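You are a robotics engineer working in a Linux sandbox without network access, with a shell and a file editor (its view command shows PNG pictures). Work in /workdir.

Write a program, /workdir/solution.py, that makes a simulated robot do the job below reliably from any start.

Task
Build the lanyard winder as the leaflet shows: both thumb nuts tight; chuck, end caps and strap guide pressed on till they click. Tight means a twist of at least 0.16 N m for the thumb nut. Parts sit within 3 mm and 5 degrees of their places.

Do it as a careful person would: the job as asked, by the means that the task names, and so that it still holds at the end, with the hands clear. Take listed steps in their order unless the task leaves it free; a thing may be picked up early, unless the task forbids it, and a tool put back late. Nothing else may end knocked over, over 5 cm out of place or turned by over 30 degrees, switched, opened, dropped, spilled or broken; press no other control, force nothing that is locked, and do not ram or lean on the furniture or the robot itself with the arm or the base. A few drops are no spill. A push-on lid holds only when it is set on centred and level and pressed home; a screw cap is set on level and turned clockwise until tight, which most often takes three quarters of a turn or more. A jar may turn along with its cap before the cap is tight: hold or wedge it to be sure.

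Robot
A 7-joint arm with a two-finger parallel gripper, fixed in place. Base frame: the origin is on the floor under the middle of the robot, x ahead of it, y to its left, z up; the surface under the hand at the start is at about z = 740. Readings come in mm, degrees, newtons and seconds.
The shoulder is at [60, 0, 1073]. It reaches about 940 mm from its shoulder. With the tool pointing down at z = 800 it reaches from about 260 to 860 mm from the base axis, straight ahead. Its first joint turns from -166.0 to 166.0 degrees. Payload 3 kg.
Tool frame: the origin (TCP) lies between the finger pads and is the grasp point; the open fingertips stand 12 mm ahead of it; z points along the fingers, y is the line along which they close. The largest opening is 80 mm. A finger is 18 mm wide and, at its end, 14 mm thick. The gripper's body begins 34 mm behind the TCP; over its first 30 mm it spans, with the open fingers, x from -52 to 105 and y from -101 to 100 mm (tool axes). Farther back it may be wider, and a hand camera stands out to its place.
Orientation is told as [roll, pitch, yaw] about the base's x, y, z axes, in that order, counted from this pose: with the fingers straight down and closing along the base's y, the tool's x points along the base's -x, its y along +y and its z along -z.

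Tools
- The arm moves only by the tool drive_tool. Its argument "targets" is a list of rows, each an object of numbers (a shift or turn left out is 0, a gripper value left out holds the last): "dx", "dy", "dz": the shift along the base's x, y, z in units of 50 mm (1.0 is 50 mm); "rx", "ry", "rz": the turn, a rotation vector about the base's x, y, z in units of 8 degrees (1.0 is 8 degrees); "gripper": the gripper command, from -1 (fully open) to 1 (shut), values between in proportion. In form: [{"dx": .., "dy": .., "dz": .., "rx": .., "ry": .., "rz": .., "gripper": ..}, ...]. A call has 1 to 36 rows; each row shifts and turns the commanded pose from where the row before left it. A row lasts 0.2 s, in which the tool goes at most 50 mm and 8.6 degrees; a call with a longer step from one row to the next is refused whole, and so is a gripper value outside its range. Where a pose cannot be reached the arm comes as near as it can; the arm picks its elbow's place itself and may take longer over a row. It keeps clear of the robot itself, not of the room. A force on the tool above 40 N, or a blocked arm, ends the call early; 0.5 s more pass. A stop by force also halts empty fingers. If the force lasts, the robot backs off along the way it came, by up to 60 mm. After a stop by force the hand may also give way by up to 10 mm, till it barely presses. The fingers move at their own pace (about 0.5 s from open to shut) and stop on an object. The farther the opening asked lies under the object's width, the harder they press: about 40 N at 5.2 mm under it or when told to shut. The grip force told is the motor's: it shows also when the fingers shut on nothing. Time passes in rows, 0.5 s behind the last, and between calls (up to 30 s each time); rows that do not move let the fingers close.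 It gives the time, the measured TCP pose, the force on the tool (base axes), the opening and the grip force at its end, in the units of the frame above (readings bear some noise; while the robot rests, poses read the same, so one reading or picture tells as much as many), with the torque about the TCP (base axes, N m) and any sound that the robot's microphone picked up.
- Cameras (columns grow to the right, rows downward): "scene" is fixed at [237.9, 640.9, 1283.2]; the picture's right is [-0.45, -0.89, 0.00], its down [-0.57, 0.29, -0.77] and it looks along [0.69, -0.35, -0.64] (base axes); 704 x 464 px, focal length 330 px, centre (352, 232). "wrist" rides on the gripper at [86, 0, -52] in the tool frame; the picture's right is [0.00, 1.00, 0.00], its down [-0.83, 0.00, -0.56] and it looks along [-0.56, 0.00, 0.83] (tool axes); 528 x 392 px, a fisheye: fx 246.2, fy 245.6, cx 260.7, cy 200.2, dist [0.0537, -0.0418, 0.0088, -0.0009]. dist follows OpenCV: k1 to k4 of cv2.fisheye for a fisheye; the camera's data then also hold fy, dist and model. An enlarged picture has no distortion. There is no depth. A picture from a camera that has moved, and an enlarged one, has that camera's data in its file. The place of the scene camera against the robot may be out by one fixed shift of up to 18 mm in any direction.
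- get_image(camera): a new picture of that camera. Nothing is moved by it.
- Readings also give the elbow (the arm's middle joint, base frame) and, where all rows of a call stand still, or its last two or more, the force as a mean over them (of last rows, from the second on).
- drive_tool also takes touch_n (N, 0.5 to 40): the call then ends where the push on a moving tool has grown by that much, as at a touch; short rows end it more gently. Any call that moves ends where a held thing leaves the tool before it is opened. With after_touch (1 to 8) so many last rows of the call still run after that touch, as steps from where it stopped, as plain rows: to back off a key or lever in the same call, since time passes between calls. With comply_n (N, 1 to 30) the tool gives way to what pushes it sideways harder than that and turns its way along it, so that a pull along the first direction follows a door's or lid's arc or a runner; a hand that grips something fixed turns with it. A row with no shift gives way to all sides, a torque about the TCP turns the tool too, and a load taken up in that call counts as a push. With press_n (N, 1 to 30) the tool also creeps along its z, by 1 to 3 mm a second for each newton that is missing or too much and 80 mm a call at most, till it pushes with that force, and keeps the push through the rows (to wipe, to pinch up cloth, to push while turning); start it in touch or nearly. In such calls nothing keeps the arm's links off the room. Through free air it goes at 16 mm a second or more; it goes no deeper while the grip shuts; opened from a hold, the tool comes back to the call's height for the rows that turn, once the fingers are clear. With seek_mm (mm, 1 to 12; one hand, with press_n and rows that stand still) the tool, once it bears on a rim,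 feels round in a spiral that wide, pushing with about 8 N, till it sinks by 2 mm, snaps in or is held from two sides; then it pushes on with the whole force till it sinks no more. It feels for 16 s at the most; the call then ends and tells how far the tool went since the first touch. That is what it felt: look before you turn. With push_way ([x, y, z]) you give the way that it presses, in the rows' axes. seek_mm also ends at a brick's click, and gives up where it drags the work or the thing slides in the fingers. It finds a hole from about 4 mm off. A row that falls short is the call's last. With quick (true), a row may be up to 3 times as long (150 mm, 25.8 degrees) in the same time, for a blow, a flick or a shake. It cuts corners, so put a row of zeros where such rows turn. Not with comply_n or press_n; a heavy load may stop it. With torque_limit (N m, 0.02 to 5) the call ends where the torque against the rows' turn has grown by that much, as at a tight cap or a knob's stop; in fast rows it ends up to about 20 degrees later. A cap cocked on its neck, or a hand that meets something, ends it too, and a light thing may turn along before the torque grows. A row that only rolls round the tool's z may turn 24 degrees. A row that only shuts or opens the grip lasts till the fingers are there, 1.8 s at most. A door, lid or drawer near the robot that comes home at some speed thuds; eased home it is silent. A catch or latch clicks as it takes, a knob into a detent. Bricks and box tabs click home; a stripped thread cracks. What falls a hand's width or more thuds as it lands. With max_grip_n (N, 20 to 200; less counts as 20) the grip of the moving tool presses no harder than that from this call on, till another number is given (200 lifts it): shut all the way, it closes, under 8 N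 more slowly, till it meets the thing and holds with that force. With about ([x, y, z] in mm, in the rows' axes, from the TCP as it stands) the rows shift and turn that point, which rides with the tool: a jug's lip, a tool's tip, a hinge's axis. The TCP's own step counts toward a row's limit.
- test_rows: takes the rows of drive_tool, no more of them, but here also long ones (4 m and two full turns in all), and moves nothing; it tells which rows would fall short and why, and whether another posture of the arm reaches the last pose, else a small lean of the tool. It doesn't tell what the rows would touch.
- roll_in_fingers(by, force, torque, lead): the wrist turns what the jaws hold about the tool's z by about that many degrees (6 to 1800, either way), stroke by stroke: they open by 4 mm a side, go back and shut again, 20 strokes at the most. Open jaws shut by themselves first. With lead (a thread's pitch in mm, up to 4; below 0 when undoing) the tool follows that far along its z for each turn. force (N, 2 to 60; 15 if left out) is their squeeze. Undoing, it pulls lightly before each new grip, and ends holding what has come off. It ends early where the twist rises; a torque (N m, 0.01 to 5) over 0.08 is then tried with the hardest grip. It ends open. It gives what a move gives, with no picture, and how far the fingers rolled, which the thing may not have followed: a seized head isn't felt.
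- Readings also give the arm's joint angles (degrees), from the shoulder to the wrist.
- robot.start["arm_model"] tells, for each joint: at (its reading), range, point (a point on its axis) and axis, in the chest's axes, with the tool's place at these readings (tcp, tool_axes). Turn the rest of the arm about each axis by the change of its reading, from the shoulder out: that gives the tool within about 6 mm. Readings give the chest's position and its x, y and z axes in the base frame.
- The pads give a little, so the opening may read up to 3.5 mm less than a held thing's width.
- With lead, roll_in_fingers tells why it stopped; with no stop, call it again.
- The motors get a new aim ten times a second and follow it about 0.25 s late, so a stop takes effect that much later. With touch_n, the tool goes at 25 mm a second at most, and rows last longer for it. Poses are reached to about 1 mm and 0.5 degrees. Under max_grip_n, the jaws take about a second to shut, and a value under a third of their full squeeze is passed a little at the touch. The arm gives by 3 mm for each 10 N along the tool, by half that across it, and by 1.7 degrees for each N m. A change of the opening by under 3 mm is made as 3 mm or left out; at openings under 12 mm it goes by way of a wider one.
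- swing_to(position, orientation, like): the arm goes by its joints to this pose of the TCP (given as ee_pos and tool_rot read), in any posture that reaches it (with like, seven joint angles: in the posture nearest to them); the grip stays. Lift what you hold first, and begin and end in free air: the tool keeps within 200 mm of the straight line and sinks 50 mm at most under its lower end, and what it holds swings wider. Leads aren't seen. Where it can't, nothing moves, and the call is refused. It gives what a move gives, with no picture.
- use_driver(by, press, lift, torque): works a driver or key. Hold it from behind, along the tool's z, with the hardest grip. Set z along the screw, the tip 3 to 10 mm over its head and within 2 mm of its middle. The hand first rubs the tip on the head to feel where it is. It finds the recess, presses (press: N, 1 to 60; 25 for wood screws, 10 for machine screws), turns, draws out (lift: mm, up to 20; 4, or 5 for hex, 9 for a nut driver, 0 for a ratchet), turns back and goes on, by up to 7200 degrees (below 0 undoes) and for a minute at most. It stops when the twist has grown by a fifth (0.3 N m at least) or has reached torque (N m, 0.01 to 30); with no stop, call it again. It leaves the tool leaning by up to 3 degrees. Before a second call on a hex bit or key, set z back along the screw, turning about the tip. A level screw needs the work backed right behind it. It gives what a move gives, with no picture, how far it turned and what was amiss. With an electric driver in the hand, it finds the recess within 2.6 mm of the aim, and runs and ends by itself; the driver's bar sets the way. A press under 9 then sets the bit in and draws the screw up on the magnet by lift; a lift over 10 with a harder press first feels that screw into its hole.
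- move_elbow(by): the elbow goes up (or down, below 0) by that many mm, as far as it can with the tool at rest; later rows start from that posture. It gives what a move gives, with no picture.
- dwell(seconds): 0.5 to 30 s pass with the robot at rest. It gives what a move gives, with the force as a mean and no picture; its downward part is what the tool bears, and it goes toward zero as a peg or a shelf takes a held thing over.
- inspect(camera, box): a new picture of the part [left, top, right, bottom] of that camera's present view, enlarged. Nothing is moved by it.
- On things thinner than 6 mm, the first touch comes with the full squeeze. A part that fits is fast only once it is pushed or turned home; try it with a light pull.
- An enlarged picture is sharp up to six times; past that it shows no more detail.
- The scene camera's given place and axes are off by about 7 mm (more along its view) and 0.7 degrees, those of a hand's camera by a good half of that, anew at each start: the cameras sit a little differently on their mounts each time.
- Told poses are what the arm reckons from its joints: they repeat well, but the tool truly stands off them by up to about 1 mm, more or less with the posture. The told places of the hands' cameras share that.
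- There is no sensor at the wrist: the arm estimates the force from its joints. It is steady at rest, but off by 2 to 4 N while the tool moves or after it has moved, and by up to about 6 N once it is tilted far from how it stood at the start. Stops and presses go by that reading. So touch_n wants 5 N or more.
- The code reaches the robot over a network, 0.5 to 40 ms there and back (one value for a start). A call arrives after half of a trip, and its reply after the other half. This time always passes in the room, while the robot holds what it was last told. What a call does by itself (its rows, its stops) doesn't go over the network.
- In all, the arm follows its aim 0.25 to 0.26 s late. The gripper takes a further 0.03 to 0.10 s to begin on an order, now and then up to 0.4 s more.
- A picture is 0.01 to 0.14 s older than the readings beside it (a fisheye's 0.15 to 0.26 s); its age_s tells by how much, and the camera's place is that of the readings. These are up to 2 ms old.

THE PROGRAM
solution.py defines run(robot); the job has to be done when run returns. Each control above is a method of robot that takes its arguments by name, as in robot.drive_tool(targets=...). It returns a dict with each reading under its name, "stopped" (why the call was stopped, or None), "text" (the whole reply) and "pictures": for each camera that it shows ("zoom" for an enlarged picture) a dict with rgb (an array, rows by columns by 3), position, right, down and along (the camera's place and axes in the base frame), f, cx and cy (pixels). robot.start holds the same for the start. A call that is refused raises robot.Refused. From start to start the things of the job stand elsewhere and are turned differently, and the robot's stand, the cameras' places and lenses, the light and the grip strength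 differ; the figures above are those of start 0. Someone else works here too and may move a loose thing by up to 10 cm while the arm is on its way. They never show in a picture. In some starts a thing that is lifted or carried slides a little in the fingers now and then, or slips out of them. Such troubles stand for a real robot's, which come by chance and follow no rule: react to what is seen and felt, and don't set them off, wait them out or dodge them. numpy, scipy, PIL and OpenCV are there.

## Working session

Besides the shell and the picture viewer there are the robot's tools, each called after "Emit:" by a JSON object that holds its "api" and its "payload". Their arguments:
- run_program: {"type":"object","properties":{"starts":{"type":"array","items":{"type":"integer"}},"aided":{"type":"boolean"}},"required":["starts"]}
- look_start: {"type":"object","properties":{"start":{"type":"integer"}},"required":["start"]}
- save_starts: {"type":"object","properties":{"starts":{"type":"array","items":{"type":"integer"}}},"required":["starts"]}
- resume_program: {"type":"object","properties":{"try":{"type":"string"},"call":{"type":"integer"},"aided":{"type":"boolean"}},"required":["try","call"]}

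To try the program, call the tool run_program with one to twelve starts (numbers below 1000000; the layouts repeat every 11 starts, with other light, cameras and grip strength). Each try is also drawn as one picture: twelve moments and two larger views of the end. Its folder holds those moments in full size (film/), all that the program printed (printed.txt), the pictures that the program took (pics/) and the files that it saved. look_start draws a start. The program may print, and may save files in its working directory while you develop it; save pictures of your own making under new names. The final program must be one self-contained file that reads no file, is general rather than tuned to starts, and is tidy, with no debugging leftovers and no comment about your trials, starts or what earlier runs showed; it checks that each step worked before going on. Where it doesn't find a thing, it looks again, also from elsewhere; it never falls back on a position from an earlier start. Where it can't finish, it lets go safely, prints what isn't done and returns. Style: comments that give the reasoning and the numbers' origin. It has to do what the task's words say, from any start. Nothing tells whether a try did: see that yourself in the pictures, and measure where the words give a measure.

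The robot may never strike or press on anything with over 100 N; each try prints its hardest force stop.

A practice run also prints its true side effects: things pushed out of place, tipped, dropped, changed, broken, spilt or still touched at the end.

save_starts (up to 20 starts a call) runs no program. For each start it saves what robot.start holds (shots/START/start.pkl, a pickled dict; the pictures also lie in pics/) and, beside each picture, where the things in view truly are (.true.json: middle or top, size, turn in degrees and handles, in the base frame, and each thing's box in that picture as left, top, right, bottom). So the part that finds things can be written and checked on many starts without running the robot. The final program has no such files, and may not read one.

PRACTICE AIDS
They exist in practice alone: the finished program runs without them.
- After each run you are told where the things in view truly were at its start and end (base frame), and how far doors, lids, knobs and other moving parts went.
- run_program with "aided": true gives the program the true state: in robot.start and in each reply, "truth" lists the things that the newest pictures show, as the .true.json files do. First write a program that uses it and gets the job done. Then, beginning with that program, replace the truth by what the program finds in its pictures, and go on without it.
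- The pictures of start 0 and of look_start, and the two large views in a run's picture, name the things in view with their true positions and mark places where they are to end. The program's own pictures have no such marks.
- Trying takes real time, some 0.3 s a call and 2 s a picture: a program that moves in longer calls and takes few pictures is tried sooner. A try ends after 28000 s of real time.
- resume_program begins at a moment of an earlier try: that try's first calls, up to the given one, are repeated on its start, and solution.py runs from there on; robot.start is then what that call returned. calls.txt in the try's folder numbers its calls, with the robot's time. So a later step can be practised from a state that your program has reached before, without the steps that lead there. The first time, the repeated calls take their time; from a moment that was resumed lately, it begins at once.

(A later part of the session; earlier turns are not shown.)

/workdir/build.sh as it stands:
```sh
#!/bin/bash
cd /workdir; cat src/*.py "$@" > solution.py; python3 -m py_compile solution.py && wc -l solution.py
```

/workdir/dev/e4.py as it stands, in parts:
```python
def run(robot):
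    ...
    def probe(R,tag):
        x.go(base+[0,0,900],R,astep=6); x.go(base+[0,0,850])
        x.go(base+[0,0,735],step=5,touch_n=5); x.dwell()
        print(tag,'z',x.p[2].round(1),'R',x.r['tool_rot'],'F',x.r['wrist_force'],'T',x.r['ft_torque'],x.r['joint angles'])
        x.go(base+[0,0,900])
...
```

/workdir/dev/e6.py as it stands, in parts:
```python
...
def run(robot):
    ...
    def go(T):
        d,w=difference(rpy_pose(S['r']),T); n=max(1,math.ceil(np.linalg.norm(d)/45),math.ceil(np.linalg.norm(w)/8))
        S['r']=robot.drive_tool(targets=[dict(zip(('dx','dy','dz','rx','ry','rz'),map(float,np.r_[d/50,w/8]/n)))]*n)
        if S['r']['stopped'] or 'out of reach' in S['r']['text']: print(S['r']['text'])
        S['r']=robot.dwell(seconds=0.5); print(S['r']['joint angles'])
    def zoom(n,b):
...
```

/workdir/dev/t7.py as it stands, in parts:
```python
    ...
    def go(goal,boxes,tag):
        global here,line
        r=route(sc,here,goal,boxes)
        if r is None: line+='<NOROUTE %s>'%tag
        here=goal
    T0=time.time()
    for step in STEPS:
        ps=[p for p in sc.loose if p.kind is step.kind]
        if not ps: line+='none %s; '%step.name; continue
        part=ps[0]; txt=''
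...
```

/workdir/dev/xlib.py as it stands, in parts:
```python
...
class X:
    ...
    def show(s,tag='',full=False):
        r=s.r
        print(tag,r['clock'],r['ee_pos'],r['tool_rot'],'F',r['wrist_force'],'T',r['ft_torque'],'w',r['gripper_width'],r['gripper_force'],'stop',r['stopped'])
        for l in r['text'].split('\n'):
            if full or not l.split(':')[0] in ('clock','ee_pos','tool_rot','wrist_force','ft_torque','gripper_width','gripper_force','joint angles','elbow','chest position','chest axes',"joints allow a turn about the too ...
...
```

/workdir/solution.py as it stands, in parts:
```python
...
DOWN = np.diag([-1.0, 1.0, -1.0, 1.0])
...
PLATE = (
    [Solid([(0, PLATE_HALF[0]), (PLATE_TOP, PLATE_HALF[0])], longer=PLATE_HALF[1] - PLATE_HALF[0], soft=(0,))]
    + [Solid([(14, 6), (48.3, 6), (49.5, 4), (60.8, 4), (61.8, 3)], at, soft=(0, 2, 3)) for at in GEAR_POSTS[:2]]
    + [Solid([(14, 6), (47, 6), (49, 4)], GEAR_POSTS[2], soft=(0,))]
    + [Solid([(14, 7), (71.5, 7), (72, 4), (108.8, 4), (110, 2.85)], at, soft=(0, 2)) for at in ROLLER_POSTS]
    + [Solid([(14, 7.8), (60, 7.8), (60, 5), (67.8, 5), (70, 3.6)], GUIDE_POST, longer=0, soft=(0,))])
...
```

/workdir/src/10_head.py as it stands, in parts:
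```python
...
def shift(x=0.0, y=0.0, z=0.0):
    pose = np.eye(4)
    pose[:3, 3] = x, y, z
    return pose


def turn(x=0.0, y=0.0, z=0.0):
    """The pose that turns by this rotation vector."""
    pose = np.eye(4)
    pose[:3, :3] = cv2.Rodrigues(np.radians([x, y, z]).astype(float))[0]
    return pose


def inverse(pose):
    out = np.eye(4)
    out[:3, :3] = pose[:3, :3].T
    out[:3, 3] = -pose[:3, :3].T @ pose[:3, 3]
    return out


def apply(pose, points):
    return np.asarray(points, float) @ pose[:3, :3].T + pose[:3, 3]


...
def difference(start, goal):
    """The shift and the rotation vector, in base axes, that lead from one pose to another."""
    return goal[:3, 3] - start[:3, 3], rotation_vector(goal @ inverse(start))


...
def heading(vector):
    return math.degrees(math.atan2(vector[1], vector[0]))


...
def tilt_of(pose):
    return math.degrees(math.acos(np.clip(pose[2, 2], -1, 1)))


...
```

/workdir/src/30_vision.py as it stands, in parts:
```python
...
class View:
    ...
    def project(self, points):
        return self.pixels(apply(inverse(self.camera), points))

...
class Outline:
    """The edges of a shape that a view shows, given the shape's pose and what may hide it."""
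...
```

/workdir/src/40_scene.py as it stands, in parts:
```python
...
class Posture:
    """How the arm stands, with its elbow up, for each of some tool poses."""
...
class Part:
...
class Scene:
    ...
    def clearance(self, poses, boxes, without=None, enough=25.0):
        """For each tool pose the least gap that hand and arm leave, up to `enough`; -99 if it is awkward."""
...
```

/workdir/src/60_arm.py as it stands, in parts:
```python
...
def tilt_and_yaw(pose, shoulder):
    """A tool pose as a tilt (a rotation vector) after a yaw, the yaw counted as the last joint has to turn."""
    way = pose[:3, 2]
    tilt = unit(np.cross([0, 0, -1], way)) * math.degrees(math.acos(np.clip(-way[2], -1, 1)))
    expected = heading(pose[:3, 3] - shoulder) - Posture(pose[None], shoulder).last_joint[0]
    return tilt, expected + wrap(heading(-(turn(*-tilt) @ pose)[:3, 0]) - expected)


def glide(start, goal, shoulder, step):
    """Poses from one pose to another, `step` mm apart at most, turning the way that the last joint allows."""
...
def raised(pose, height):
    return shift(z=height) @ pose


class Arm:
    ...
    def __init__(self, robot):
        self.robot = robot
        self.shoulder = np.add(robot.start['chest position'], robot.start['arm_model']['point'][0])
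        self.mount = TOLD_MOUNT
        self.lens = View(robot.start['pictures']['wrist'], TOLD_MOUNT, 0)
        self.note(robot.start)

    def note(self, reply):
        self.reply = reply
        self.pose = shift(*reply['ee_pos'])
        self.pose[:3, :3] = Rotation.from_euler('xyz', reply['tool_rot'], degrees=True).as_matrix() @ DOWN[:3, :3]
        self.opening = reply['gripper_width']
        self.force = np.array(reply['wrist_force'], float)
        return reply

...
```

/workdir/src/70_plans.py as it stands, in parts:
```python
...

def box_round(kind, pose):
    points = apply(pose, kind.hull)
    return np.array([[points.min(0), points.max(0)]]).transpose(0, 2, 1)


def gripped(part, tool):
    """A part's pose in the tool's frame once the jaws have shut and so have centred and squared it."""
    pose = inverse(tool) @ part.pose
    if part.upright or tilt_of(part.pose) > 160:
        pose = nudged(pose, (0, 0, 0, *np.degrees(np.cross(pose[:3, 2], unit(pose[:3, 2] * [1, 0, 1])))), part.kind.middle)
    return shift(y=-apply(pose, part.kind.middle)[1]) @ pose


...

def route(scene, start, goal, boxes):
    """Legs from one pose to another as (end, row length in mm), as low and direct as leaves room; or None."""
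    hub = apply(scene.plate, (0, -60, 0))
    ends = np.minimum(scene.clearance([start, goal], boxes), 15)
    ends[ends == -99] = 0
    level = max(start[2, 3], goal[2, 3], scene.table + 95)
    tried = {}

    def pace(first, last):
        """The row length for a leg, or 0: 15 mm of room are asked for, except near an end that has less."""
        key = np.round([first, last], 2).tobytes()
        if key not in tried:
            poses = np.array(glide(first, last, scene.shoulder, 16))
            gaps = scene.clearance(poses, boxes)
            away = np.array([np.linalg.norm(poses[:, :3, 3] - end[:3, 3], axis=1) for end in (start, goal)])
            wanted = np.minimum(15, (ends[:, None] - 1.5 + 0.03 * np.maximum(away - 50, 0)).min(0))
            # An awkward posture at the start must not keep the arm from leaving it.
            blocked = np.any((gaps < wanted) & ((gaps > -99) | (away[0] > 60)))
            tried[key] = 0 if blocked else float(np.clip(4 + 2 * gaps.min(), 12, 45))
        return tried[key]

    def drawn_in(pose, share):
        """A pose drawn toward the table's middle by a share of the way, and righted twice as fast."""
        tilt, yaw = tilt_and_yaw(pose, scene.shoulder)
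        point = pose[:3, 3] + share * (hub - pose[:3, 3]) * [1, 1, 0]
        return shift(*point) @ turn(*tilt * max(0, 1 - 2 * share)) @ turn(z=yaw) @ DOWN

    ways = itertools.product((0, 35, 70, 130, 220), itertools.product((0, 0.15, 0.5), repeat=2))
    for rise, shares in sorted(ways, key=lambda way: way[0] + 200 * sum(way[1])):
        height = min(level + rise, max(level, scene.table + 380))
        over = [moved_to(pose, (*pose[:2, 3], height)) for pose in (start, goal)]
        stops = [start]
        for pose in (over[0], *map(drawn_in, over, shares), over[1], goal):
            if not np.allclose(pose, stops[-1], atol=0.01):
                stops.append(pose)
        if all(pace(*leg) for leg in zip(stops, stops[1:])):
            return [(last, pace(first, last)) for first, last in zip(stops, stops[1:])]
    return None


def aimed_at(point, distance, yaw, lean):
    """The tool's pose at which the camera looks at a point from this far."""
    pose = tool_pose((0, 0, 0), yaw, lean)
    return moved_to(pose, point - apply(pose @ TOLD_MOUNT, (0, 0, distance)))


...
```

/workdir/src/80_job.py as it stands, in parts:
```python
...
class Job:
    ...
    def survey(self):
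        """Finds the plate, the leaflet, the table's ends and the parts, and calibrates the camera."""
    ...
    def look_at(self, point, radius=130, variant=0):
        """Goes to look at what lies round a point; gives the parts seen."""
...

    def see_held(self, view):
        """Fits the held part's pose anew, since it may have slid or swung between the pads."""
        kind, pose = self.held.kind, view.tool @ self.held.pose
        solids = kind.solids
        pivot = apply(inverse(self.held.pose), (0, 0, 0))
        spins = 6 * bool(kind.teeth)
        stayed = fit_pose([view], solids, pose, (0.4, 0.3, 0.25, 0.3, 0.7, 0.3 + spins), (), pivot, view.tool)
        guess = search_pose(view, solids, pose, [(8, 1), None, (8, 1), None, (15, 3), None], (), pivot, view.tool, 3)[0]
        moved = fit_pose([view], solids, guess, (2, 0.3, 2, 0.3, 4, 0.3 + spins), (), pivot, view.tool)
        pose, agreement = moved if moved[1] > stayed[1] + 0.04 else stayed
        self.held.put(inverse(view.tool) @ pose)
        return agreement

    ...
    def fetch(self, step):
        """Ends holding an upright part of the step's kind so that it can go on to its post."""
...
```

```bash
cd /workdir && python3 - <<'E'
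s=open('dev/t7.py').read()
s=s.replace("if r is None: line+='<NOROUTE %s>'%tag","""if r is None:
            line+='<NOROUTE %s>'%tag
            print(S,tag)
            for nm,p in (('start',here),('goal',goal)):
                ps=np.array([raised(p,h) for h in (0,10,20,40,80,120,200)]); po=Posture(ps,sc.shoulder)
                print('  ',nm,p[:3,3],'tilt/yaw',tilt_and_yaw(p,sc.shoulder),'gaps',sc.clearance(ps,boxes),'j7',po.last_joint[0].round())""")
open('dev/t7b.py','w').write(s)
E
python3 dev/t7b.py 11 13 16 17 20 21 | grep -v '^[0-9]*:'
```

```text
11 hover chuck on the blue gear
   start [ 627.02 -461.63  933.77] tilt/yaw (array([-5.05, -6.2 , -0.  ]), np.float64(-39.15014155919996)) gaps [25. 25. 25. 25. 25. 25. 25.] j7 0.0
   goal [ 715.64 -540.43  799.15] tilt/yaw (array([-22.84, -10.17,  -0.  ]), np.float64(-66.0)) gaps [9.21 9.2  9.19 9.17 9.14 9.1  9.04] j7 41.0
11 drop chuck on the blue gear
   start [ 715.64 -540.43  800.63] tilt/yaw (array([-22.84, -10.17,  -0.  ]), np.float64(-66.0)) gaps [9.21 9.2  9.19 9.17 9.14 9.1  9.04] j7 41.0
   goal [558.58 371.14 785.35] tilt/yaw (array([ 2.61, 24.86,  0.  ]), np.float64(174.0)) gaps [14.87 24.87 25.   25.   25.   25.   25.  ] j7 -152.0
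13 seat thumb nut on gear post 1
   start [ 124.  -614.   801.3] tilt/yaw (array([0., 0., 0.]), np.float64(-103.00000000000001)) gaps [14.91 14.9  14.89 14.87 14.84 14.81 14.74] j7 19.0
   goal [ 665.44 -282.35  828.21] tilt/yaw (array([-0.02,  0.05,  0.  ]), np.float64(5.0156748382241645)) gaps [10.2  18.56 24.92 25.   25.   25.   25.  ] j7 -30.0
16 view
   start [ 420.    0. 1100.] tilt/yaw (array([0., 0., 0.]), np.float64(0.0)) gaps [25. 25. 25. 25. 25. 25. 25.] j7 0.0
   goal [602.18 518.65 951.55] tilt/yaw (array([-6.91,  7.23,  0.  ]), np.float64(43.729228386702594)) gaps [ 25.  25.  25.  25. -99. -99. -99.] j7 0.0
16 hover chuck on the blue gear
   start [ 403.49 -111.54  958.72] tilt/yaw (array([3.09, 9.51, 0.  ]), np.float64(-17.990804389810084)) gaps [25. 25. 25. 25. 25. 25. 25.] j7 0.0
   goal [ 459.02 -123.05  799.64] tilt/yaw (array([-6.99, 26.08,  0.  ]), np.float64(194.99999999999997)) gaps [ 25.  25.  25.  25.  25. -99. -99.] j7 -195.0
17 hover end cap on roller post 3
   start [ 787.57 -179.77  952.9 ] tilt/yaw (array([2.4 , 9.71, 0.  ]), np.float64(-13.879173494168398)) gaps [ 24.61  25.    25.    25.   -99.   -99.   -99.  ] j7 0.0
   goal [ 833.   -191.    781.55] tilt/yaw (array([18.79, -6.84,  0.  ]), np.float64(69.99999999999999)) gaps [10.92 11.83  9.02  4.11  1.35  5.77 25.  ] j7 -98.0
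17 drop end cap on roller post 3
   start [ 833.   -191.    800.55] tilt/yaw (array([18.79, -6.84,  0.  ]), np.float64(70.0)) gaps [ 9.27  6.92  4.4   0.32  3.49  8.51 25.  ] j7 -98.0
   goal [ 508.08 -320.32  786.06] tilt/yaw (array([19.7 ,  3.47,  0.  ]), np.float64(99.99999999999999)) gaps [25. 25. 25. 25. 25. 25. 25.] j7 -152.0
20 hover chuck on the blue gear
   start [ 549.06 -408.02  958.96] tilt/yaw (array([6.41, 7.68, 0.  ]), np.float64(-39.83775972905467)) gaps [24.39 24.38 24.36 24.33 24.28 24.22 24.11] j7 0.0
   goal [ 591.05 -447.68  797.12] tilt/yaw (array([0., 0., 0.]), np.float64(-57.99999999999999)) gaps [14.1  14.09 14.07 14.04 13.99 13.93 13.81] j7 18.0
21 view
   start [ 420.    0. 1100.] tilt/yaw (array([0., 0., 0.]), np.float64(0.0)) gaps [25. 25. 25. 25. 25. 25. 25.] j7 0.0
   goal [573.91 513.91 952.05] tilt/yaw (array([-7.07,  7.07,  0.  ]), np.float64(45.0)) gaps [ 25.  25.  25.  25.  25.  25. -99.] j7 0.0
```

```bash
cd /workdir && python3 - <<'E'
p='src/70_plans.py'; s=open(p).read()
a=s.index('def route('); b=s.index('def aimed_at(')
s=s[:a]+'''def route(scene, start, goal, boxes):
    """Legs from one pose to another as (end, row length in mm), as low and direct as leaves room; or None."""
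    hub = apply(scene.plate, (0, -60, 0))
    ends = np.minimum(scene.clearance([start, goal], boxes), 15)
    ends[ends == -99] = 0
    tried = {}

    def pace(first, last):
        """The row length for a leg, or 0: 15 mm of room are asked for, except over and near an end that has less."""
        key = np.round([first, last], 2).tobytes()
        if key not in tried:
            poses = np.array(glide(first, last, scene.shoulder, 16))
            gaps = scene.clearance(poses, boxes)
            away = np.array([np.linalg.norm((poses - end)[:, :2, 3], axis=1) for end in (start, goal)])
            wanted = np.minimum(15, (np.maximum(0.8 * ends - 1, ends - 2.5)[:, None] + 0.03 * np.maximum(away - 50, 0)).min(0))
            # An awkward posture at the start must not keep the arm from leaving it.
            leaving = (gaps == -99) & (np.linalg.norm((poses - start)[:, :3, 3], axis=1) < 60)
            tried[key] = 0 if np.any((gaps < wanted) & ~leaving) else float(np.clip(4 + 2 * gaps.min(), 12, 45))
        return tried[key]

    def way_out(pose, height, share, climb):
        """Up by `climb` at most, then up to `height` while drawn toward the table's middle by a share and righted."""
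        rise = max(scene.table + height - pose[2, 3], 0)
        tilt, yaw = tilt_and_yaw(pose, scene.shoulder)
        point = pose[:3, 3] + share * (hub - pose[:3, 3]) * [1, 1, 0] + [0, 0, rise]
        return [raised(pose, min(rise, climb)), shift(*point) @ turn(*tilt * max(0, 1 - 2 * share)) @ turn(z=yaw) @ DOWN]

    exits = [(0, 400), (0.15, 400), (0.5, 400), (0.15, 15), (0.5, 15)]
    ways = itertools.product((95, 130, 165, 225, 315), exits, exits)
    for height, out, back in sorted(ways, key=lambda way: way[0] + sum(200 * share - climb / 10 for share, climb in way[1:])):
        stops = [start]
        for pose in (*way_out(start, height, *out), *way_out(goal, height, *back)[::-1], goal):
            if not np.allclose(pose, stops[-1], atol=0.01):
                stops.append(pose)
        legs = list(zip(stops, stops[1:]))
        # The legs at the ends are shared by many ways, so they are tried first.
        if all(pace(*leg) for leg in legs[:2] + legs[::-1]):
            return [(last, pace(first, last)) for first, last in legs]
    return None


'''+s[b:]
open(p,'w').write(s)
E
time python3 dev/t7b.py 11 12 13 14 15 16 17 18 19 20 21
```

```text
11: thumb nut [r365 lean10>10 lack0 c9 0.5s]; thumb nut [r397 lean10>10 lack0 c8 0.6s]; chuck [r839 lean25>25 lack0 c25 1.1s] [r630 lean27>68 lack13 c29 0.1s]; strap guide [r792 lean21>59 lack10 c12 0.1s];  8s
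12 drop crank wheel on gear post 1
   start [754.   483.   811.36] tilt/yaw (array([ 14.63, -13.64,   0.  ]), np.float64(47.000000000000014)) gaps [ 9.68 19.68 25.   25.   25.   25.   25.  ] j7 -17.0
   goal [301.33 540.18 796.02] tilt/yaw (array([-0.7 , 19.99,  0.  ]), np.float64(181.9999999271838)) gaps [-5.66  4.34 14.34 25.   25.   25.   25.  ] j7 -138.0
12: <NOROUTE drop crank wheel on gear post 1>crank wheel [r846 lean20>20 lack0 c12 0.7s]; thumb nut [r416 lean5>5 lack0 c8 0.5s]; chuck [r375 lean10>10 lack0 c10 0.2s] [r559 lean27>68 lack13 c22 0.2s]; strap guide [r706 lean21>59 lack10 c10 0.1s];  6s
13: brass bush [r858 lean25>25 lack0 c16 0.3s]; thumb nut [r479 lean5>5 lack0 c7 0.6s]; chuck [r707 lean0>0 lack0 c1 0.4s] [r558 lean27>68 lack13 c23 0.1s]; strap guide [r774 lean21>59 lack10 c12 0.1s];  6s
14: crank wheel FAIL r=891; thumb nut [r478 lean5>5 lack0 c7 0.6s]; chuck [r845 lean20>20 lack0 c12 0.5s] [r564 lean27>68 lack13 c29 0.1s]; strap guide [r735 lean0>0 lack0 c2 0.2s] [r560 lean21>59 lack10 c11 0.1s];  7s
15: crank wheel FAIL r=870; thumb nut [r441 lean5>5 lack0 c7 0.5s]; chuck [r505 lean0>0 lack0 c6 0.3s] [r492 lean27>68 lack13 c28 0.1s]; strap guide [r735 lean0>0 lack0 c1 0.2s] [r558 lean45>35 lack10 c22 0.1s];  7s
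16 drop crank wheel on gear post 1
   start [792.   485.   811.15] tilt/yaw (array([ 10.89, -43.66,   0.  ]), np.float64(194.0)) gaps [-10.5  -0.5   9.5  25.   25.   25.   25. ] j7 -118.0
   goal [300.27 490.67 795.86] tilt/yaw (array([-43.26,  12.4 ,   0.  ]), np.float64(73.99999999999994)) gaps [-25.78 -15.78  -5.78  14.22  25.    25.    25.  ] j7 -6.0
16: <NOROUTE drop crank wheel on gear post 1>crank wheel [r878 lean45>45 lack0 c31 0.9s]; blue gear [r835 lean15>15 lack0 c9 1.3s]; chuck [r408 lean27>68 lack13 c30 0.2s]; strap guide [r696 lean45>35 lack10 c26 0.1s];  8s
17 hover end cap on roller post 3
   start [ 787.57 -179.77  952.9 ] tilt/yaw (array([2.4 , 9.71, 0.  ]), np.float64(-13.879173494168398)) gaps [ 24.61  25.    25.    25.   -99.   -99.   -99.  ] j7 0.0
   goal [ 833.   -191.    781.55] tilt/yaw (array([18.79, -6.84,  0.  ]), np.float64(69.99999999999999)) gaps [10.92 11.83  9.02  4.11  1.35  5.77 25.  ] j7 -98.0
17 drop end cap on roller post 3
   start [ 833.   -191.    800.55] tilt/yaw (array([18.79, -6.84,  0.  ]), np.float64(70.0)) gaps [ 9.27  6.92  4.4   0.32  3.49  8.51 25.  ] j7 -98.0
   goal [ 508.08 -320.32  786.06] tilt/yaw (array([19.7 ,  3.47,  0.  ]), np.float64(99.99999999999999)) gaps [25. 25. 25. 25. 25. 25. 25.] j7 -152.0
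17: thumb nut [r440 lean5>5 lack0 c7 0.5s]; chuck [r662 lean27>68 lack13 c32 0.1s]; <NOROUTE hover end cap on roller post 3><NOROUTE drop end cap on roller post 3>end cap [r796 lean20>20 lack0 c27 1.1s]; strap guide [r678 lean5>5 lack0 c2 0.2s] [r569 lean45>35 lack10 c22 0.1s];  8s
18: thumb nut [r442 lean5>5 lack0 c7 0.4s]; chuck [r653 lean27>68 lack13 c22 0.3s]; end cap [r698 lean0>0 lack0 c24 3.8s]; strap guide [r684 lean5>5 lack0 c6 0.2s] [r560 lean21>59 lack10 c11 0.2s];  10s
19: crank wheel FAIL r=869; white gear [r829 lean15>15 lack0 c9 0.4s]; thumb nut [r463 lean5>5 lack0 c7 0.5s]; thumb nut [r445 lean5>5 lack0 c7 0.5s]; chuck [r756 lean27>68 lack13 c32 0.4s]; strap guide [r567 lean45>35 lack10 c24 0.1s];  7s
20: brass bush [r833 lean15>15 lack0 c9 0.4s]; white gear [r869 lean40>40 lack0 c23 0.4s]; chuck [r684 lean0>0 lack0 c2 0.3s] [r569 lean30>65 lack13 c36 0.2s]; roller [r841 lean20>20 lack0 c12 0.3s]; strap guide [r650 lean45>35 lack10 c22 0.1s];  7s
21: blue gear [r885 lean40>40 lack0 c27 1.1s]; thumb nut [r412 lean5>5 lack0 c8 0.5s]; thumb nut [r455 lean5>5 lack0 c7 0.5s]; chuck [r736 lean30>65 lack13 c39 0.5s]; strap guide [r633 lean21>59 lack10 c14 0.1s];  8s
real	1m21.135s
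user	1m21.161s
sys	0m0.140s
```

```bash
cd /workdir && python3 - <<'E'
p='src/70_plans.py'; s=open(p).read()
a=s.index('    def way_out('); b=s.index('    for height, out, back in sorted')
s=s[:a]+'''    def way_out(pose, height, share, climb):
        """Up by `climb` at most, or back along the fingers, then up to `height`, drawn in by a share and righted."""
        first = raised(pose, np.clip(scene.table + height - pose[2, 3], 0, climb)) if climb else pose @ shift(z=-130)
        tilt, yaw = tilt_and_yaw(pose, scene.shoulder)
        point = first[:3, 3] + share * (hub - first[:3, 3])
        point[2] = max(scene.table + height, first[2, 3])
        return [first, shift(*point) @ turn(*tilt * max(0, 1 - 2 * share)) @ turn(z=yaw) @ DOWN]

    exits = [(0, 400), (0.15, 400), (0.5, 400), (0.15, 15), (0.5, 15), (0, 0), (0.5, 0)]
    ways = itertools.product((95, 130, 165, 225, 315), exits, exits)
'''+s[b:]
a=s.index('def box_round('); b=s.index('def gripped(')
s=s[:a]+'''def boxes_round(kind, pose):
    """Boxes in the tool's frame round a held part, in slices, since it may stand aslant of the fingers."""
    points = apply(pose, kind.cloud)
    slices = [points[abs(points[:, 0] - x) < 11] for x in np.arange(points[:, 0].min() + 8, points[:, 0].max() + 8, 16)]
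    return np.array([np.c_[part.min(0), part.max(0)] for part in slices if len(part)])


'''+s[b:]
open(p,'w').write(s)
E
sed -i 's/box_round/boxes_round/' src/80_job.py dev/t7.py dev/t7b.py
time python3 dev/t7b.py 12 16 17
```

```text
12: crank wheel [r846 lean20>20 lack0 c12 0.3s]; thumb nut [r416 lean5>5 lack0 c8 0.5s]; chuck [r375 lean10>10 lack0 c10 0.3s] [r559 lean27>68 lack13 c22 0.2s]; strap guide [r706 lean21>59 lack10 c10 0.1s];  6s
16: crank wheel [r878 lean45>45 lack0 c31 0.2s]; blue gear [r835 lean15>15 lack0 c9 1.1s]; chuck [r408 lean27>68 lack13 c30 0.1s]; strap guide [r696 lean45>35 lack10 c26 0.1s];  6s
17: thumb nut [r440 lean5>5 lack0 c7 0.4s]; chuck [r662 lean27>68 lack13 c32 0.1s]; end cap [r796 lean20>20 lack0 c27 0.4s]; strap guide [r678 lean5>5 lack0 c2 0.2s] [r569 lean45>35 lack10 c22 0.1s];  5s
real	0m17.460s
user	0m17.579s
sys	0m0.080s
```

```bash
cd /workdir && ls runs/008_start11 runs/008_start11/pics | head -40; head -20 runs/008_start11/calls.txt; cat runs/008_start11/pics/$(ls runs/008_start11/pics | grep zoom | grep json | head -1); df -h . | tail -1; cat runs/008_start11/printed.txt | head
```

```text
runs/008_start11:
calls.txt
film
film.png
pics
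printed.txt
solution.py
survey.pkl

runs/008_start11/pics:
000_scene.json
000_scene.png
000_wrist.json
000_wrist.png
005_wrist.json
005_wrist.png
009_zoom.json
009_zoom.png
010_wrist.json
010_wrist.png
013_zoom.json
013_zoom.png
017_zoom.json
017_zoom.png
020_zoom.json
020_zoom.png
024_zoom.json
024_zoom.png
027_zoom.json
027_zoom.png
031_zoom.json
031_zoom.png
032_wrist.json
032_wrist.png
035_zoom.json
035_zoom.png
036_wrist.json
036_wrist.png
040_zoom.json
040_zoom.png
1 0.8 s drive_tool
2 1.8 s dwell
3 3.3 s drive_tool
4 4.3 s dwell
5 4.4 s get_image
6 5.6 s drive_tool
7 6.7 s dwell
8 6.7 s inspect
9 6.7 s get_image
10 8.3 s drive_tool
11 9.3 s dwell
12 9.3 s inspect
13 12.1 s drive_tool
14 13.1 s dwell
15 13.1 s inspect
16 15.1 s drive_tool
17 16.1 s dwell
18 16.1 s inspect
19 18.1 s drive_tool
20 19.1 s dwell
{"position": [362.8, 12.7, 1142.4], "right": [0.0009, 1.0, 0.0013], "down": [0.8269, -0.0014, 0.5624], "along": [0.5624, 0.0007, -0.8269], "f": 461.9, "cx": 265.6, "cy": 264.3, "age_s": 0.228}/dev/vda        252G  1.8G   80G   3% /
[-27.8, -39.3, -4.8, 147.6, -3.2, 71.7, -30.5]
[-17.1, -36.9, 14.6, 144.9, 9.2, 71.4, -8.3]
plate [616.  12. 740.] -90.00000000000001 0.8680555
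[-17.0, -30.2, 17.1, 144.5, 9.4, 64.9, -6.1]
[-20.4, 0.8, 4.9, 130.9, -0.3, 48.3, -55.3]
[-14.7, -1.9, 10.3, 134.3, 0.2, 47.8, 35.5]
[-15.3, 27.8, 13.6, 89.8, -6.8, 91.0, 0.0]
[-6.0, 1.5, 17.5, 133.4, -0.4, 45.4, 51.5]
[-11.2, -0.3, 11.5, 135.8, 0.4, 44.3, -39.8]
[18.0, 25.2, 32.8, 79.9, -2.8, 87.9, 49.6]
```

```bash
cd /workdir && cat > dev/h.py <<'E'


# ================================================================ DEV HARNESS
import pickle, base64, time, os, re, traceback
np.set_printoptions(precision=2, suppress=True, linewidth=170)
LOG = open('log.txt', 'w')
def log(*a):
    print(*a, file=LOG, flush=True)
SKIP = ('clock', 'ee_pos', 'tool_rot', 'wrist_force', 'ft_torque', 'gripper_width', 'gripper_force', 'joint angles', 'elbow', 'chest', 'truth')
class Spy:
    def __init__(self, robot, n=0):
        self.robot, self.start, self.Refused, self.n = robot, robot.start, robot.Refused, n
        self.truth = None
    def __getattr__(self, name):
        f = getattr(self.robot, name)
        def call(**k):
            t = time.time()
            try: r = f(**k)
            except Exception as e:
                log('  REFUSED', name, e); raise
            self.n += 1
            if r.get('truth'): self.truth = r['truth']
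            opts = {a: (len(b) if a == 'targets' else np.round(b, 2).tolist() if not isinstance(b, str) else b) for a, b in k.items()}
            extra = ' | '.join(l for l in r.get('text', '').split('\n') if l.strip() and not l.strip().startswith(SKIP) and '.png' not in l)
            if name in ('inspect', 'get_image'):
                log('  #%d %s' % (self.n, name))
                for p in r['pictures'].values(): self.picture = p
            else:
                log('  #%d %s %s t%.1f' % (self.n, name, opts, r['clock']), r['ee_pos'], r['tool_rot'], 'F', r['wrist_force'], 'T', r['ft_torque'], 'w', r['gripper_width'], r['gripper_force'], 'j', np.round(r['joint angles']).astype(int).tolist(), r['stopped'] or '', extra[:400])
            return r
        return call
def overlay(view, items, name):
    im = view.rgb[..., ::-1].copy()
    im = np.clip(im * (150 / max(np.percentile(im, 70), 40)), 0, 255).astype(np.uint8)
    for k, (solids, pose) in enumerate(items):
        o = Outline(view, solids, pose, [it for it in items if it[1] is not pose], spacing=4)
        for u, v in view.project(apply(pose, o.points)):
            if 0 <= int(v) < im.shape[0] and 0 <= int(u) < im.shape[1]: im[int(v), int(u)] = [(255, 0, 255), (0, 255, 255), (255, 255, 0)][min(k, 2)]
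    cv2.imwrite('o%03d_%s.png' % (SPY.n, name), im[::-1, ::-1])
def plain(job):
    sc = job.scene
    P = lambda p: (KINDS.index(p.kind), p.pose, p.score)
    return dict(n=SPY.n, shoulder=sc.shoulder, plate=sc.plate, leaflet=sc.leaflet, tint=sc.tint, ends=sc.ends, mounted=[P(p) for p in sc.mounted],
                loose=[P(p) for p in sc.loose], held=job.held and P(job.held), width=job.width, mount=job.arm.mount, lens=LENS,
                extra={k: v for k, v in job.__dict__.items() if k not in ('arm', 'scene', 'held', 'width')})
def keep(job, name):
    st = plain(job)
    try: pickle.dump(st, open('s_%s.pkl' % name, 'wb'))
    except Exception: st['extra'] = {}; pickle.dump(st, open('s_%s.pkl' % name, 'wb'))
    log('== state', name, 'call', SPY.n)
def keep_view(job, name):
    st = plain(job); st['picture'] = SPY.picture; st['opening'] = job.arm.opening; st['extra'] = {}
    pickle.dump(st, open('v%03d_%s.pkl' % (SPY.n, name), 'wb'))
def spied(cls, name, before=None, after=None):
    f = getattr(cls, name)
    def g(self, *a, **k):
        if before: before(self, *a, **k)
        r = f(self, *a, **k)
        if after: after(self, r, *a, **k)
        return r
    setattr(cls, name, g)
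def rel(pose): return 'uvz %s tilt %.1f yaw %.1f' % ((inverse(JOB.scene.plate) @ pose)[:3, 3], tilt_of(pose), heading((inverse(JOB.scene.plate) @ pose)[:, 0]))
VIEW = [None]
def _enl(self, r, *a, **k):
    VIEW[0] = r
    if JOB.scene.leaflet is not None and KEEP_VIEWS: keep_view(JOB, 'z')
KEEP_VIEWS = True
spied(Arm, 'enlarge', after=_enl)
spied(Job, 'take_in', after=lambda self, r, *a: log('take_in', [(p.kind.name, p.middle.round().tolist(), round(tilt_of(p.pose)), round(p.score, 2)) for p in r]))
spied(Job, 'pick', before=lambda self, part, g: log('pick', part.kind.name, part.middle, 'lean %.0f' % (180 - tilt_of(g.tool)), 'cost %.0f' % g.cost, 'drop' if g.drop is not None else ''),
      after=lambda self, r, part, g: (overlay(VIEW[0], [(part.kind.solids + [part.kind.teeth] * bool(part.kind.teeth), part.pose)], 'pick'), log('picked', part.middle)))
_see = Job.see_held
def see_held(self, view, *a):
    before = self.held.pose
    r = _see(self, view, *a)
    log('see_held', r, 'shift', difference(before, self.held.pose)[0], 'turn', difference(before, self.held.pose)[1])
    return r
Job.see_held = see_held
def begin(robot, state=None):
    global SPY, JOB, LENS
    if state is None:
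        SPY = Spy(robot); LENS = dict(robot.start['pictures']['wrist']); LENS['rgb'] = np.zeros_like(LENS['rgb'][..., :1])
        JOB = Job(SPY)
        return JOB
    st = pickle.load(open(state, 'rb'))
    SPY = Spy(robot, st['n']); LENS = st['lens']
    SPY.start = dict(robot.start); SPY.start['pictures'] = {'wrist': LENS}
    SPY.start['chest position'] = st['shoulder']; SPY.start['arm_model'] = {'point': [[0, 0, 0]]}
    JOB = job = Job(SPY); sc = job.scene
    P = lambda p: Part(KINDS[p[0]], p[1], p[2])
    sc.plate, sc.leaflet, sc.tint, sc.ends = st['plate'], st['leaflet'], st['tint'], st['ends']
    sc.mounted, sc.loose = [P(p) for p in st['mounted']], [P(p) for p in st['loose']]
    job.held, job.width, job.arm.mount = st['held'] and P(st['held']), st['width'], st['mount']
    job.__dict__.update(st['extra'])
    return job
E
cat > dev/r1.py <<'E'

def _lu(self, r, step):
    seat, tool = r
    log('lined up', step.name, rel(seat))
    plate = seat @ inverse(shift(*step.post, step.foot) @ turn(z=heading((inverse(self.scene.plate) @ seat)[:, 0])))
    overlay(VIEW[0], [(step.kind.solids + [step.kind.teeth] * bool(step.kind.teeth), VIEW[0].tool @ self.held.pose), (PLATE, plate)], 'line')
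    log('home z', tool[2, 3])
    keep(self, 'lined%d' % STEPS.index(step))
spied(Job, 'line_up', after=_lu)
def run(robot):
    job = begin(robot)
    t=time.time()
    job.survey(); keep(job, 'survey')
    print('survey', time.time()-t, job.scene.plate[:3, 3], [apply(inverse(job.scene.plate), e[:3, 3]) for e in job.scene.ends], len(job.scene.loose))
    for k, step in enumerate(STEPS[:6]):
        log('=====', step.name)
        job.fetch(step); keep(job, 'held%d' % k)
        job.fit(step); keep(job, 'done%d' % k)
        print(step.name, round(time.time()-t))
    job.look_at(apply(job.scene.plate, (-50, 0, 30)))
E
./build.sh dev/h.py dev/r1.py
```

```text
1609 solution.py
```

Emit:
{"api": "run_program", "payload": {"starts": [11]}}

```text
start 11: the program ran to its end; ended at 271 s after 216 calls; force stops 0; side effects: none; picture: runs/009_start11/film.png
truly, at the start (base frame, mm): brass bush middle [638.0, 246.0, 745.0], turned -23.0 degrees; brass bush middle [513.0, -21.0, 745.0], turned -148.0 degrees; brass bush middle [752.0, 237.0, 745.0], turned 12.0 degrees; crank wheel middle [520.0, 312.0, 765.0], turned -171.0 degrees; white gear middle [660.0, 355.0, 752.0], turned 151.0 degrees; blue gear middle [629.0, 488.0, 756.0], turned 36.0 degrees; guide roller middle [503.0, -458.0, 754.0], turned -123.0 degrees; guide roller middle [624.0, -283.0, 754.0], turned 19.0 degrees; guide roller middle [502.0, -270.0, 754.0], turned 95.0 degrees; thumb nut middle [386.0, -165.0, 747.0], turned -88.0 degrees; thumb nut middle [452.0, -63.0, 747.0], turned 31.0 degrees; card chuck middle [711.0, -530.0, 752.0], turned -66.0 degrees; end cap middle [435.0, 70.0, 747.0], turned 94.0 degrees; end cap middle [513.0, -127.0, 747.0], turned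 -100.0 degrees; end cap middle [460.0, -393.0, 747.0], turned -166.0 degrees; strap guide middle [720.0, -437.0, 750.0], turned 114.0 degrees
truly, at the end (base frame, mm): crank wheel middle [620.0, 120.0, 790.0], turned -90.0 degrees; white gear middle [620.0, 41.0, 777.0], turned -169.0 degrees; blue gear middle [620.0, -4.0, 781.0], turned -114.0 degrees; guide roller middle [503.0, -458.0, 754.0], turned -123.0 degrees; guide roller middle [624.0, -283.0, 754.0], turned 19.0 degrees; guide roller middle [502.0, -270.0, 754.0], turned 95.0 degrees; thumb nut middle [386.0, -165.0, 747.0], turned -88.0 degrees; thumb nut middle [452.0, -63.0, 747.0], turned 31.0 degrees; card chuck middle [711.0, -530.0, 752.0], turned -66.0 degrees; end cap middle [435.0, 70.0, 747.0], turned 94.0 degrees; end cap middle [513.0, -127.0, 747.0], turned -100.0 degrees; end cap middle [460.0, -393.0, 747.0], turned -166.0 degrees; strap guide middle [720.0, -437.0, 750.0], turned 114.0 degrees; winder base middle [620.0, 10.0, 795.0], turned -90.0 degrees; winder leaflet middle [882.0, 6.0, 873.0], turned -89.0 degrees
survey 35.09436869621277 [619.93  10.   739.25] [array([615.5 ,  -3.45,   0.56]), array([-614.49,   -4.39,    0.94])] 16
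brass bush on gear post 1 73
brass bush on gear post 2 105
brass bush on gear post 3 132
crank wheel on gear post 1 173
white gear on gear post 2 209
blue gear on gear post 3 247
```

```bash
cd /workdir/runs/009_start11 && ls | head -80 | tr '\n' ' '; sed -n '/===== brass bush on gear post 1/,/===== brass bush on gear post 2/p' log.txt | cut -c1-330
```

```text
calls.txt film film.png log.txt o051_pick.png o061_line.png o082_pick.png o088_line.png o110_pick.png o120_line.png o141_pick.png o150_line.png o171_pick.png o181_line.png o202_pick.png o209_line.png pics printed.txt s_done0.pkl s_done1.pkl s_done2.pkl s_done3.pkl s_done4.pkl s_done5.pkl s_held0.pkl s_held1.pkl s_held2.pkl s_held3.pkl s_held4.pkl s_held5.pkl s_lined0.pkl s_lined1.pkl s_lined2.pkl s_lined3.pkl s_lined4.pkl s_lined5.pkl s_survey.pkl solution.py v013_z.pkl v016_z.pkl v019_z.pkl v022_z.pkl v025_z.pkl v029_z.pkl v030_z.pkl v034_z.pkl v035_z.pkl v038_z.pkl v043_z.pkl v056_z.pkl v069_z.pkl v074_z.pkl v087_z.pkl v096_z.pkl v101_z.pkl v115_z.pkl v127_z.pkl v132_z.pkl v145_z.pkl v156_z.pkl v162_z.pkl v176_z.pkl v188_z.pkl v193_z.pkl v207_z.pkl v216_z.pkl ===== brass bush on gear post 1
  #36 drive_tool {'targets': 5} t41.1 [600.5, 229.8, 938.8] [0.1, 10.1, 22.9] F [-0.3, -0.2, 0.4] T [0.17, -0.01, -0.03] w 80.0 0.1 j [4, 22, 21, 109, -8, 61, 6]  joints allow a turn about the tool's z of: [120.0, -240.0]
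  #37 dwell {'seconds': 0.5} t42.1 [600.3, 229.7, 938.7] [0.0, 10.0, 22.8] F [-0.4, -0.4, -0.2] T [0.18, -0.01, 0.0] w 80.0 0.1 j [4, 22, 21, 109, -8, 61, 6]  mean force: [-0.51, -0.36, -0.14]
  #38 inspect
take_in [('white gear', [660.0, 355.0, 751.0], 0, np.float64(1.06)), ('brass bush', [638.0, 246.0, 745.0], 0, np.float64(1.33)), ('brass bush', [752.0, 237.0, 745.0], 0, np.float64(1.17))]
pick brass bush [637.82 245.69 744.72] lean 5 cost 12 
  #39 drive_tool {'targets': 1} t45.1 [600.3, 229.7, 938.7] [0.1, 10.0, 22.8] F [-0.5, -0.5, -0.1] T [0.18, -0.03, 0.02] w 36.0 0.1 j [4, 22, 21, 109, -8, 61, 6]  mean force: [-0.55, -0.41, -0.16] | joints allow a turn about the tool's z of: [120.0, -240.0]
  #40 drive_tool {'targets': 3} t46.5 [638.3, 244.8, 833.3] [-0.3, 5.1, 20.0] F [-0.8, 0.2, -1.2] T [0.02, 0.07, 0.01] w 36.0 0.0 j [7, 36, 17, 105, -14, 46, 12]  joints allow a turn about the tool's z of: [150.0, -240.0]
  #41 drive_tool {'targets': 2} t47.4 [637.6, 246.8, 777.2] [0.0, 4.9, 20.0] F [-1.6, 0.2, -0.1] T [-0.04, -0.01, 0.03] w 36.0 0.1 j [7, 43, 17, 104, -17, 41, 14]  joints allow a turn about the tool's z of: [140.0, -240.0]
  #42 dwell {'seconds': 0.5} t48.4 [637.4, 246.4, 777.3] [0.0, 4.8, 20.0] F [-1.4, 0.3, -0.1] T [-0.01, 0.02, 0.05] w 36.0 0.0 j [7, 43, 17, 104, -17, 41, 14]  mean force: [-1.43, 0.28, -0.14]
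  #43 inspect
  #44 drive_tool {'targets': 2, 'touch_n': 10} t49.6 [638.0, 245.5, 773.1] [0.0, 4.9, 20.0] F [-0.8, 0.4, -0.3] T [0.01, 0.1, 0.06] w 36.0 0.0 j [7, 43, 16, 103, -17, 41, 14]  joints allow a turn about the tool's z of: [140.0, -240.0]
  #45 drive_tool {'targets': 3, 'touch_n': 10} t50.7 [637.9, 245.2, 759.7] [0.1, 5.3, 20.0] F [-0.7, 0.4, -0.1] T [0.04, 0.18, 0.02] w 36.0 0.0 j [8, 45, 16, 102, -17, 41, 14]  joints allow a turn about the tool's z of: [140.0, -240.0]
  #46 drive_tool {'targets': 1, 'touch_n': 8} t51.6 [637.4, 245.9, 761.0] [0.1, 5.2, 20.0] F [-0.7, 0.2, -0.7] T [0.06, 0.15, -0.04] w 36.0 0.1 j [8, 45, 16, 103, -17, 41, 14]  joints allow a turn about the tool's z of: [140.0, -240.0]
  #47 drive_tool {'targets': 1, 'touch_n': 8} t52.5 [638.1, 245.3, 759.4] [0.0, 4.8, 20.0] F [-0.7, -0.7, -1.1] T [0.11, 0.19, 0.0] w 36.0 0.1 j [8, 45, 16, 103, -18, 40, 14]  joints allow a turn about the tool's z of: [140.0, -240.0]
  #48 drive_tool {'targets': 1, 'touch_n': 8} t53.2 [638.0, 245.5, 760.4] [0.0, 4.8, 20.0] F [-0.8, -0.8, -1.0] T [0.1, 0.15, -0.04] w 36.0 0.1 j [8, 45, 16, 103, -18, 40, 14]  joints allow a turn about the tool's z of: [140.0, -240.0]
  #49 drive_tool {'targets': 5, 'touch_n': 6.0} t54.7 [637.7, 245.6, 755.5] [-0.3, 5.2, 20.0] F [-1.0, -0.7, -0.6] T [0.13, 0.15, 0.05] w 36.0 0.0 j [8, 45, 16, 102, -18, 40, 14]  joints allow a turn about the tool's z of: [140.0, -240.0]
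  #50 drive_tool {'targets': 1} t55.6 [637.6, 245.6, 755.6] [-0.3, 5.2, 20.0] F [-0.9, -0.7, -0.4] T [0.14, 0.15, 0.05] w 20.8 34.1 j [8, 45, 16, 102, -18, 40, 14]  mean force: [-1.05, -0.69, -0.54] | joints allow a turn about the tool's z of: [140.0, -240.0]
  #51 drive_tool {'targets': 6} t57.4 [637.7, 245.7, 787.4] [-0.3, 5.2, 20.0] F [-1.9, 0.8, 0.0] T [-0.12, -0.03, -0.06] w 20.8 34.1 j [7, 42, 17, 104, -17, 43, 13]  joints allow a turn about the tool's z of: [140.0, -240.0]
picked [637.77 245.59 744.8 ]
== state held0 call 51
  #52 drive_tool {'targets': 2} t58.4 [637.6, 245.5, 833.6] [-0.3, 5.3, 20.0] F [-0.3, 0.6, -1.2] T [-0.04, 0.15, 0.12] w 20.8 34.5 j [6, 36, 18, 105, -15, 47, 12]  joints allow a turn about the tool's z of: [150.0, -240.0]
  #53 drive_tool {'targets': 4} t60.5 [620.4, 120.5, 834.6] [0.2, 5.2, 29.9] F [-1.4, 0.3, -0.4] T [0.1, 0.09, -0.16] w 20.8 33.7 j [-5, 28, 18, 118, -15, 41, -7]  joints allow a turn about the tool's z of: [170.0, -230.0]
  #54 drive_tool {'targets': 1} t61.9 [620.0, 120.7, 830.2] [0.2, 5.2, 29.9] F [-1.6, -0.1, -0.1] T [0.0, -0.03, -0.09] w 20.8 33.9 j [-5, 29, 18, 118, -16, 40, -7]  joints allow a turn about the tool's z of: [170.0, -230.0]
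  #55 dwell {'seconds': 0.5} t63.0 [619.9, 120.7, 830.1] [0.2, 5.2, 29.9] F [-1.6, -0.1, 0.0] T [0.01, -0.03, -0.11] w 20.8 33.7 j [-5, 29, 18, 118, -16, 40, -7]  mean force: [-1.59, -0.09, -0.05]
  #56 inspect
see_held 0.861813868730703 shift [-0.12  0.3   0.06] turn [-0.05  0.46 -0.01]
  #57 drive_tool {'targets': 4, 'touch_n': 8} t64.4 [619.3, 118.7, 821.0] [-0.2, 4.5, 30.4] F [-0.6, 0.9, 0.9] T [-0.03, 0.18, 0.03] w 20.8 34.4 j [-5, 30, 17, 119, -16, 38, -7]  joints allow a turn about the tool's z of: [170.0, -230.0]
  #58 drive_tool {'targets': 1, 'touch_n': 8} t65.2 [618.6, 119.6, 821.2] [-0.2, 4.5, 29.9] F [-0.6, 0.8, 1.2] T [0.05, 0.11, 0.01] w 20.8 34.0 j [-5, 30, 17, 119, -16, 38, -6]  joints allow a turn about the tool's z of: [170.0, -230.0]
  #59 drive_tool {'targets': 1, 'touch_n': 8} t65.9 [620.3, 120.3, 819.9] [0.1, 5.1, 29.9] F [-0.3, 1.0, 1.6] T [-0.03, 0.11, -0.1] w 20.8 33.9 j [-5, 30, 17, 118, -16, 39, -6]  joints allow a turn about the tool's z of: [170.0, -230.0]
  #60 drive_tool {'targets': 1, 'touch_n': 8} t66.6 [618.2, 119.5, 821.5] [-0.2, 4.5, 29.9] F [-0.2, 0.5, 0.4] T [0.07, 0.17, -0.05] w 20.8 34.1 j [-5, 29, 17, 119, -16, 38, -6]  joints allow a turn about the tool's z of: [170.0, -230.0]
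  #61 drive_tool {'targets': 1, 'touch_n': 8} t67.4 [619.6, 119.4, 820.7] [-0.2, 4.5, 29.9] F [-0.5, 0.1, 0.6] T [0.09, 0.11, -0.11] w 20.8 34.5 j [-5, 30, 17, 118, -16, 38, -6]  joints allow a turn about the tool's z of: [170.0, -230.0]
lined up brass bush on gear post 1 uvz [-109.99   -0.54   14.34] tilt 0.0 yaw 100.0
home z 769.9126652772075
== state lined0 call 61
  #62 drive_tool {'targets': 36, 'touch_n': 7} t75.1 [620.0, 119.6, 777.1] [0.1, 5.1, 29.9] F [-1.0, 0.1, -1.5] T [-0.07, 0.0, 0.09] w 20.8 33.9 j [-3, 35, 15, 117, -18, 35, -5]  joints allow a turn about the tool's z of: [170.0, -230.0]
  #63 drive_tool {'targets': 8, 'touch_n': 7} t77.2 [620.2, 119.6, 769.7] [0.0, 5.1, 29.9] F [-0.3, -0.1, 1.0] T [-0.11, 0.13, 0.05] w 20.8 34.1 j [-3, 36, 15, 116, -19, 34, -5]  joints allow a turn about the tool's z of: [170.0, -230.0]
  #64 drive_tool {'targets': 1} t78.2 [619.9, 119.4, 767.8] [0.5, 5.3, 30.0] F [-0.4, 0.0, -1.8] T [-0.1, 0.15, 0.08] w 30.7 0.1 j [-3, 37, 15, 116, -18, 35, -5]  mean force: [-0.6, 0.02, -0.52] | joints allow a turn about the tool's z of: [170.0, -230.0]
  #65 drive_tool {'targets': 9} t80.5 [619.8, 119.6, 829.0] [0.5, 5.3, 30.0] F [-0.2, 0.0, -1.2] T [0.12, 0.15, -0.01] w 30.7 0.0 j [-5, 29, 17, 118, -15, 40, -7]  joints allow a turn about the tool's z of: [170.0, -230.0]
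== state done0 call 65
===== brass bush on gear post 2
```

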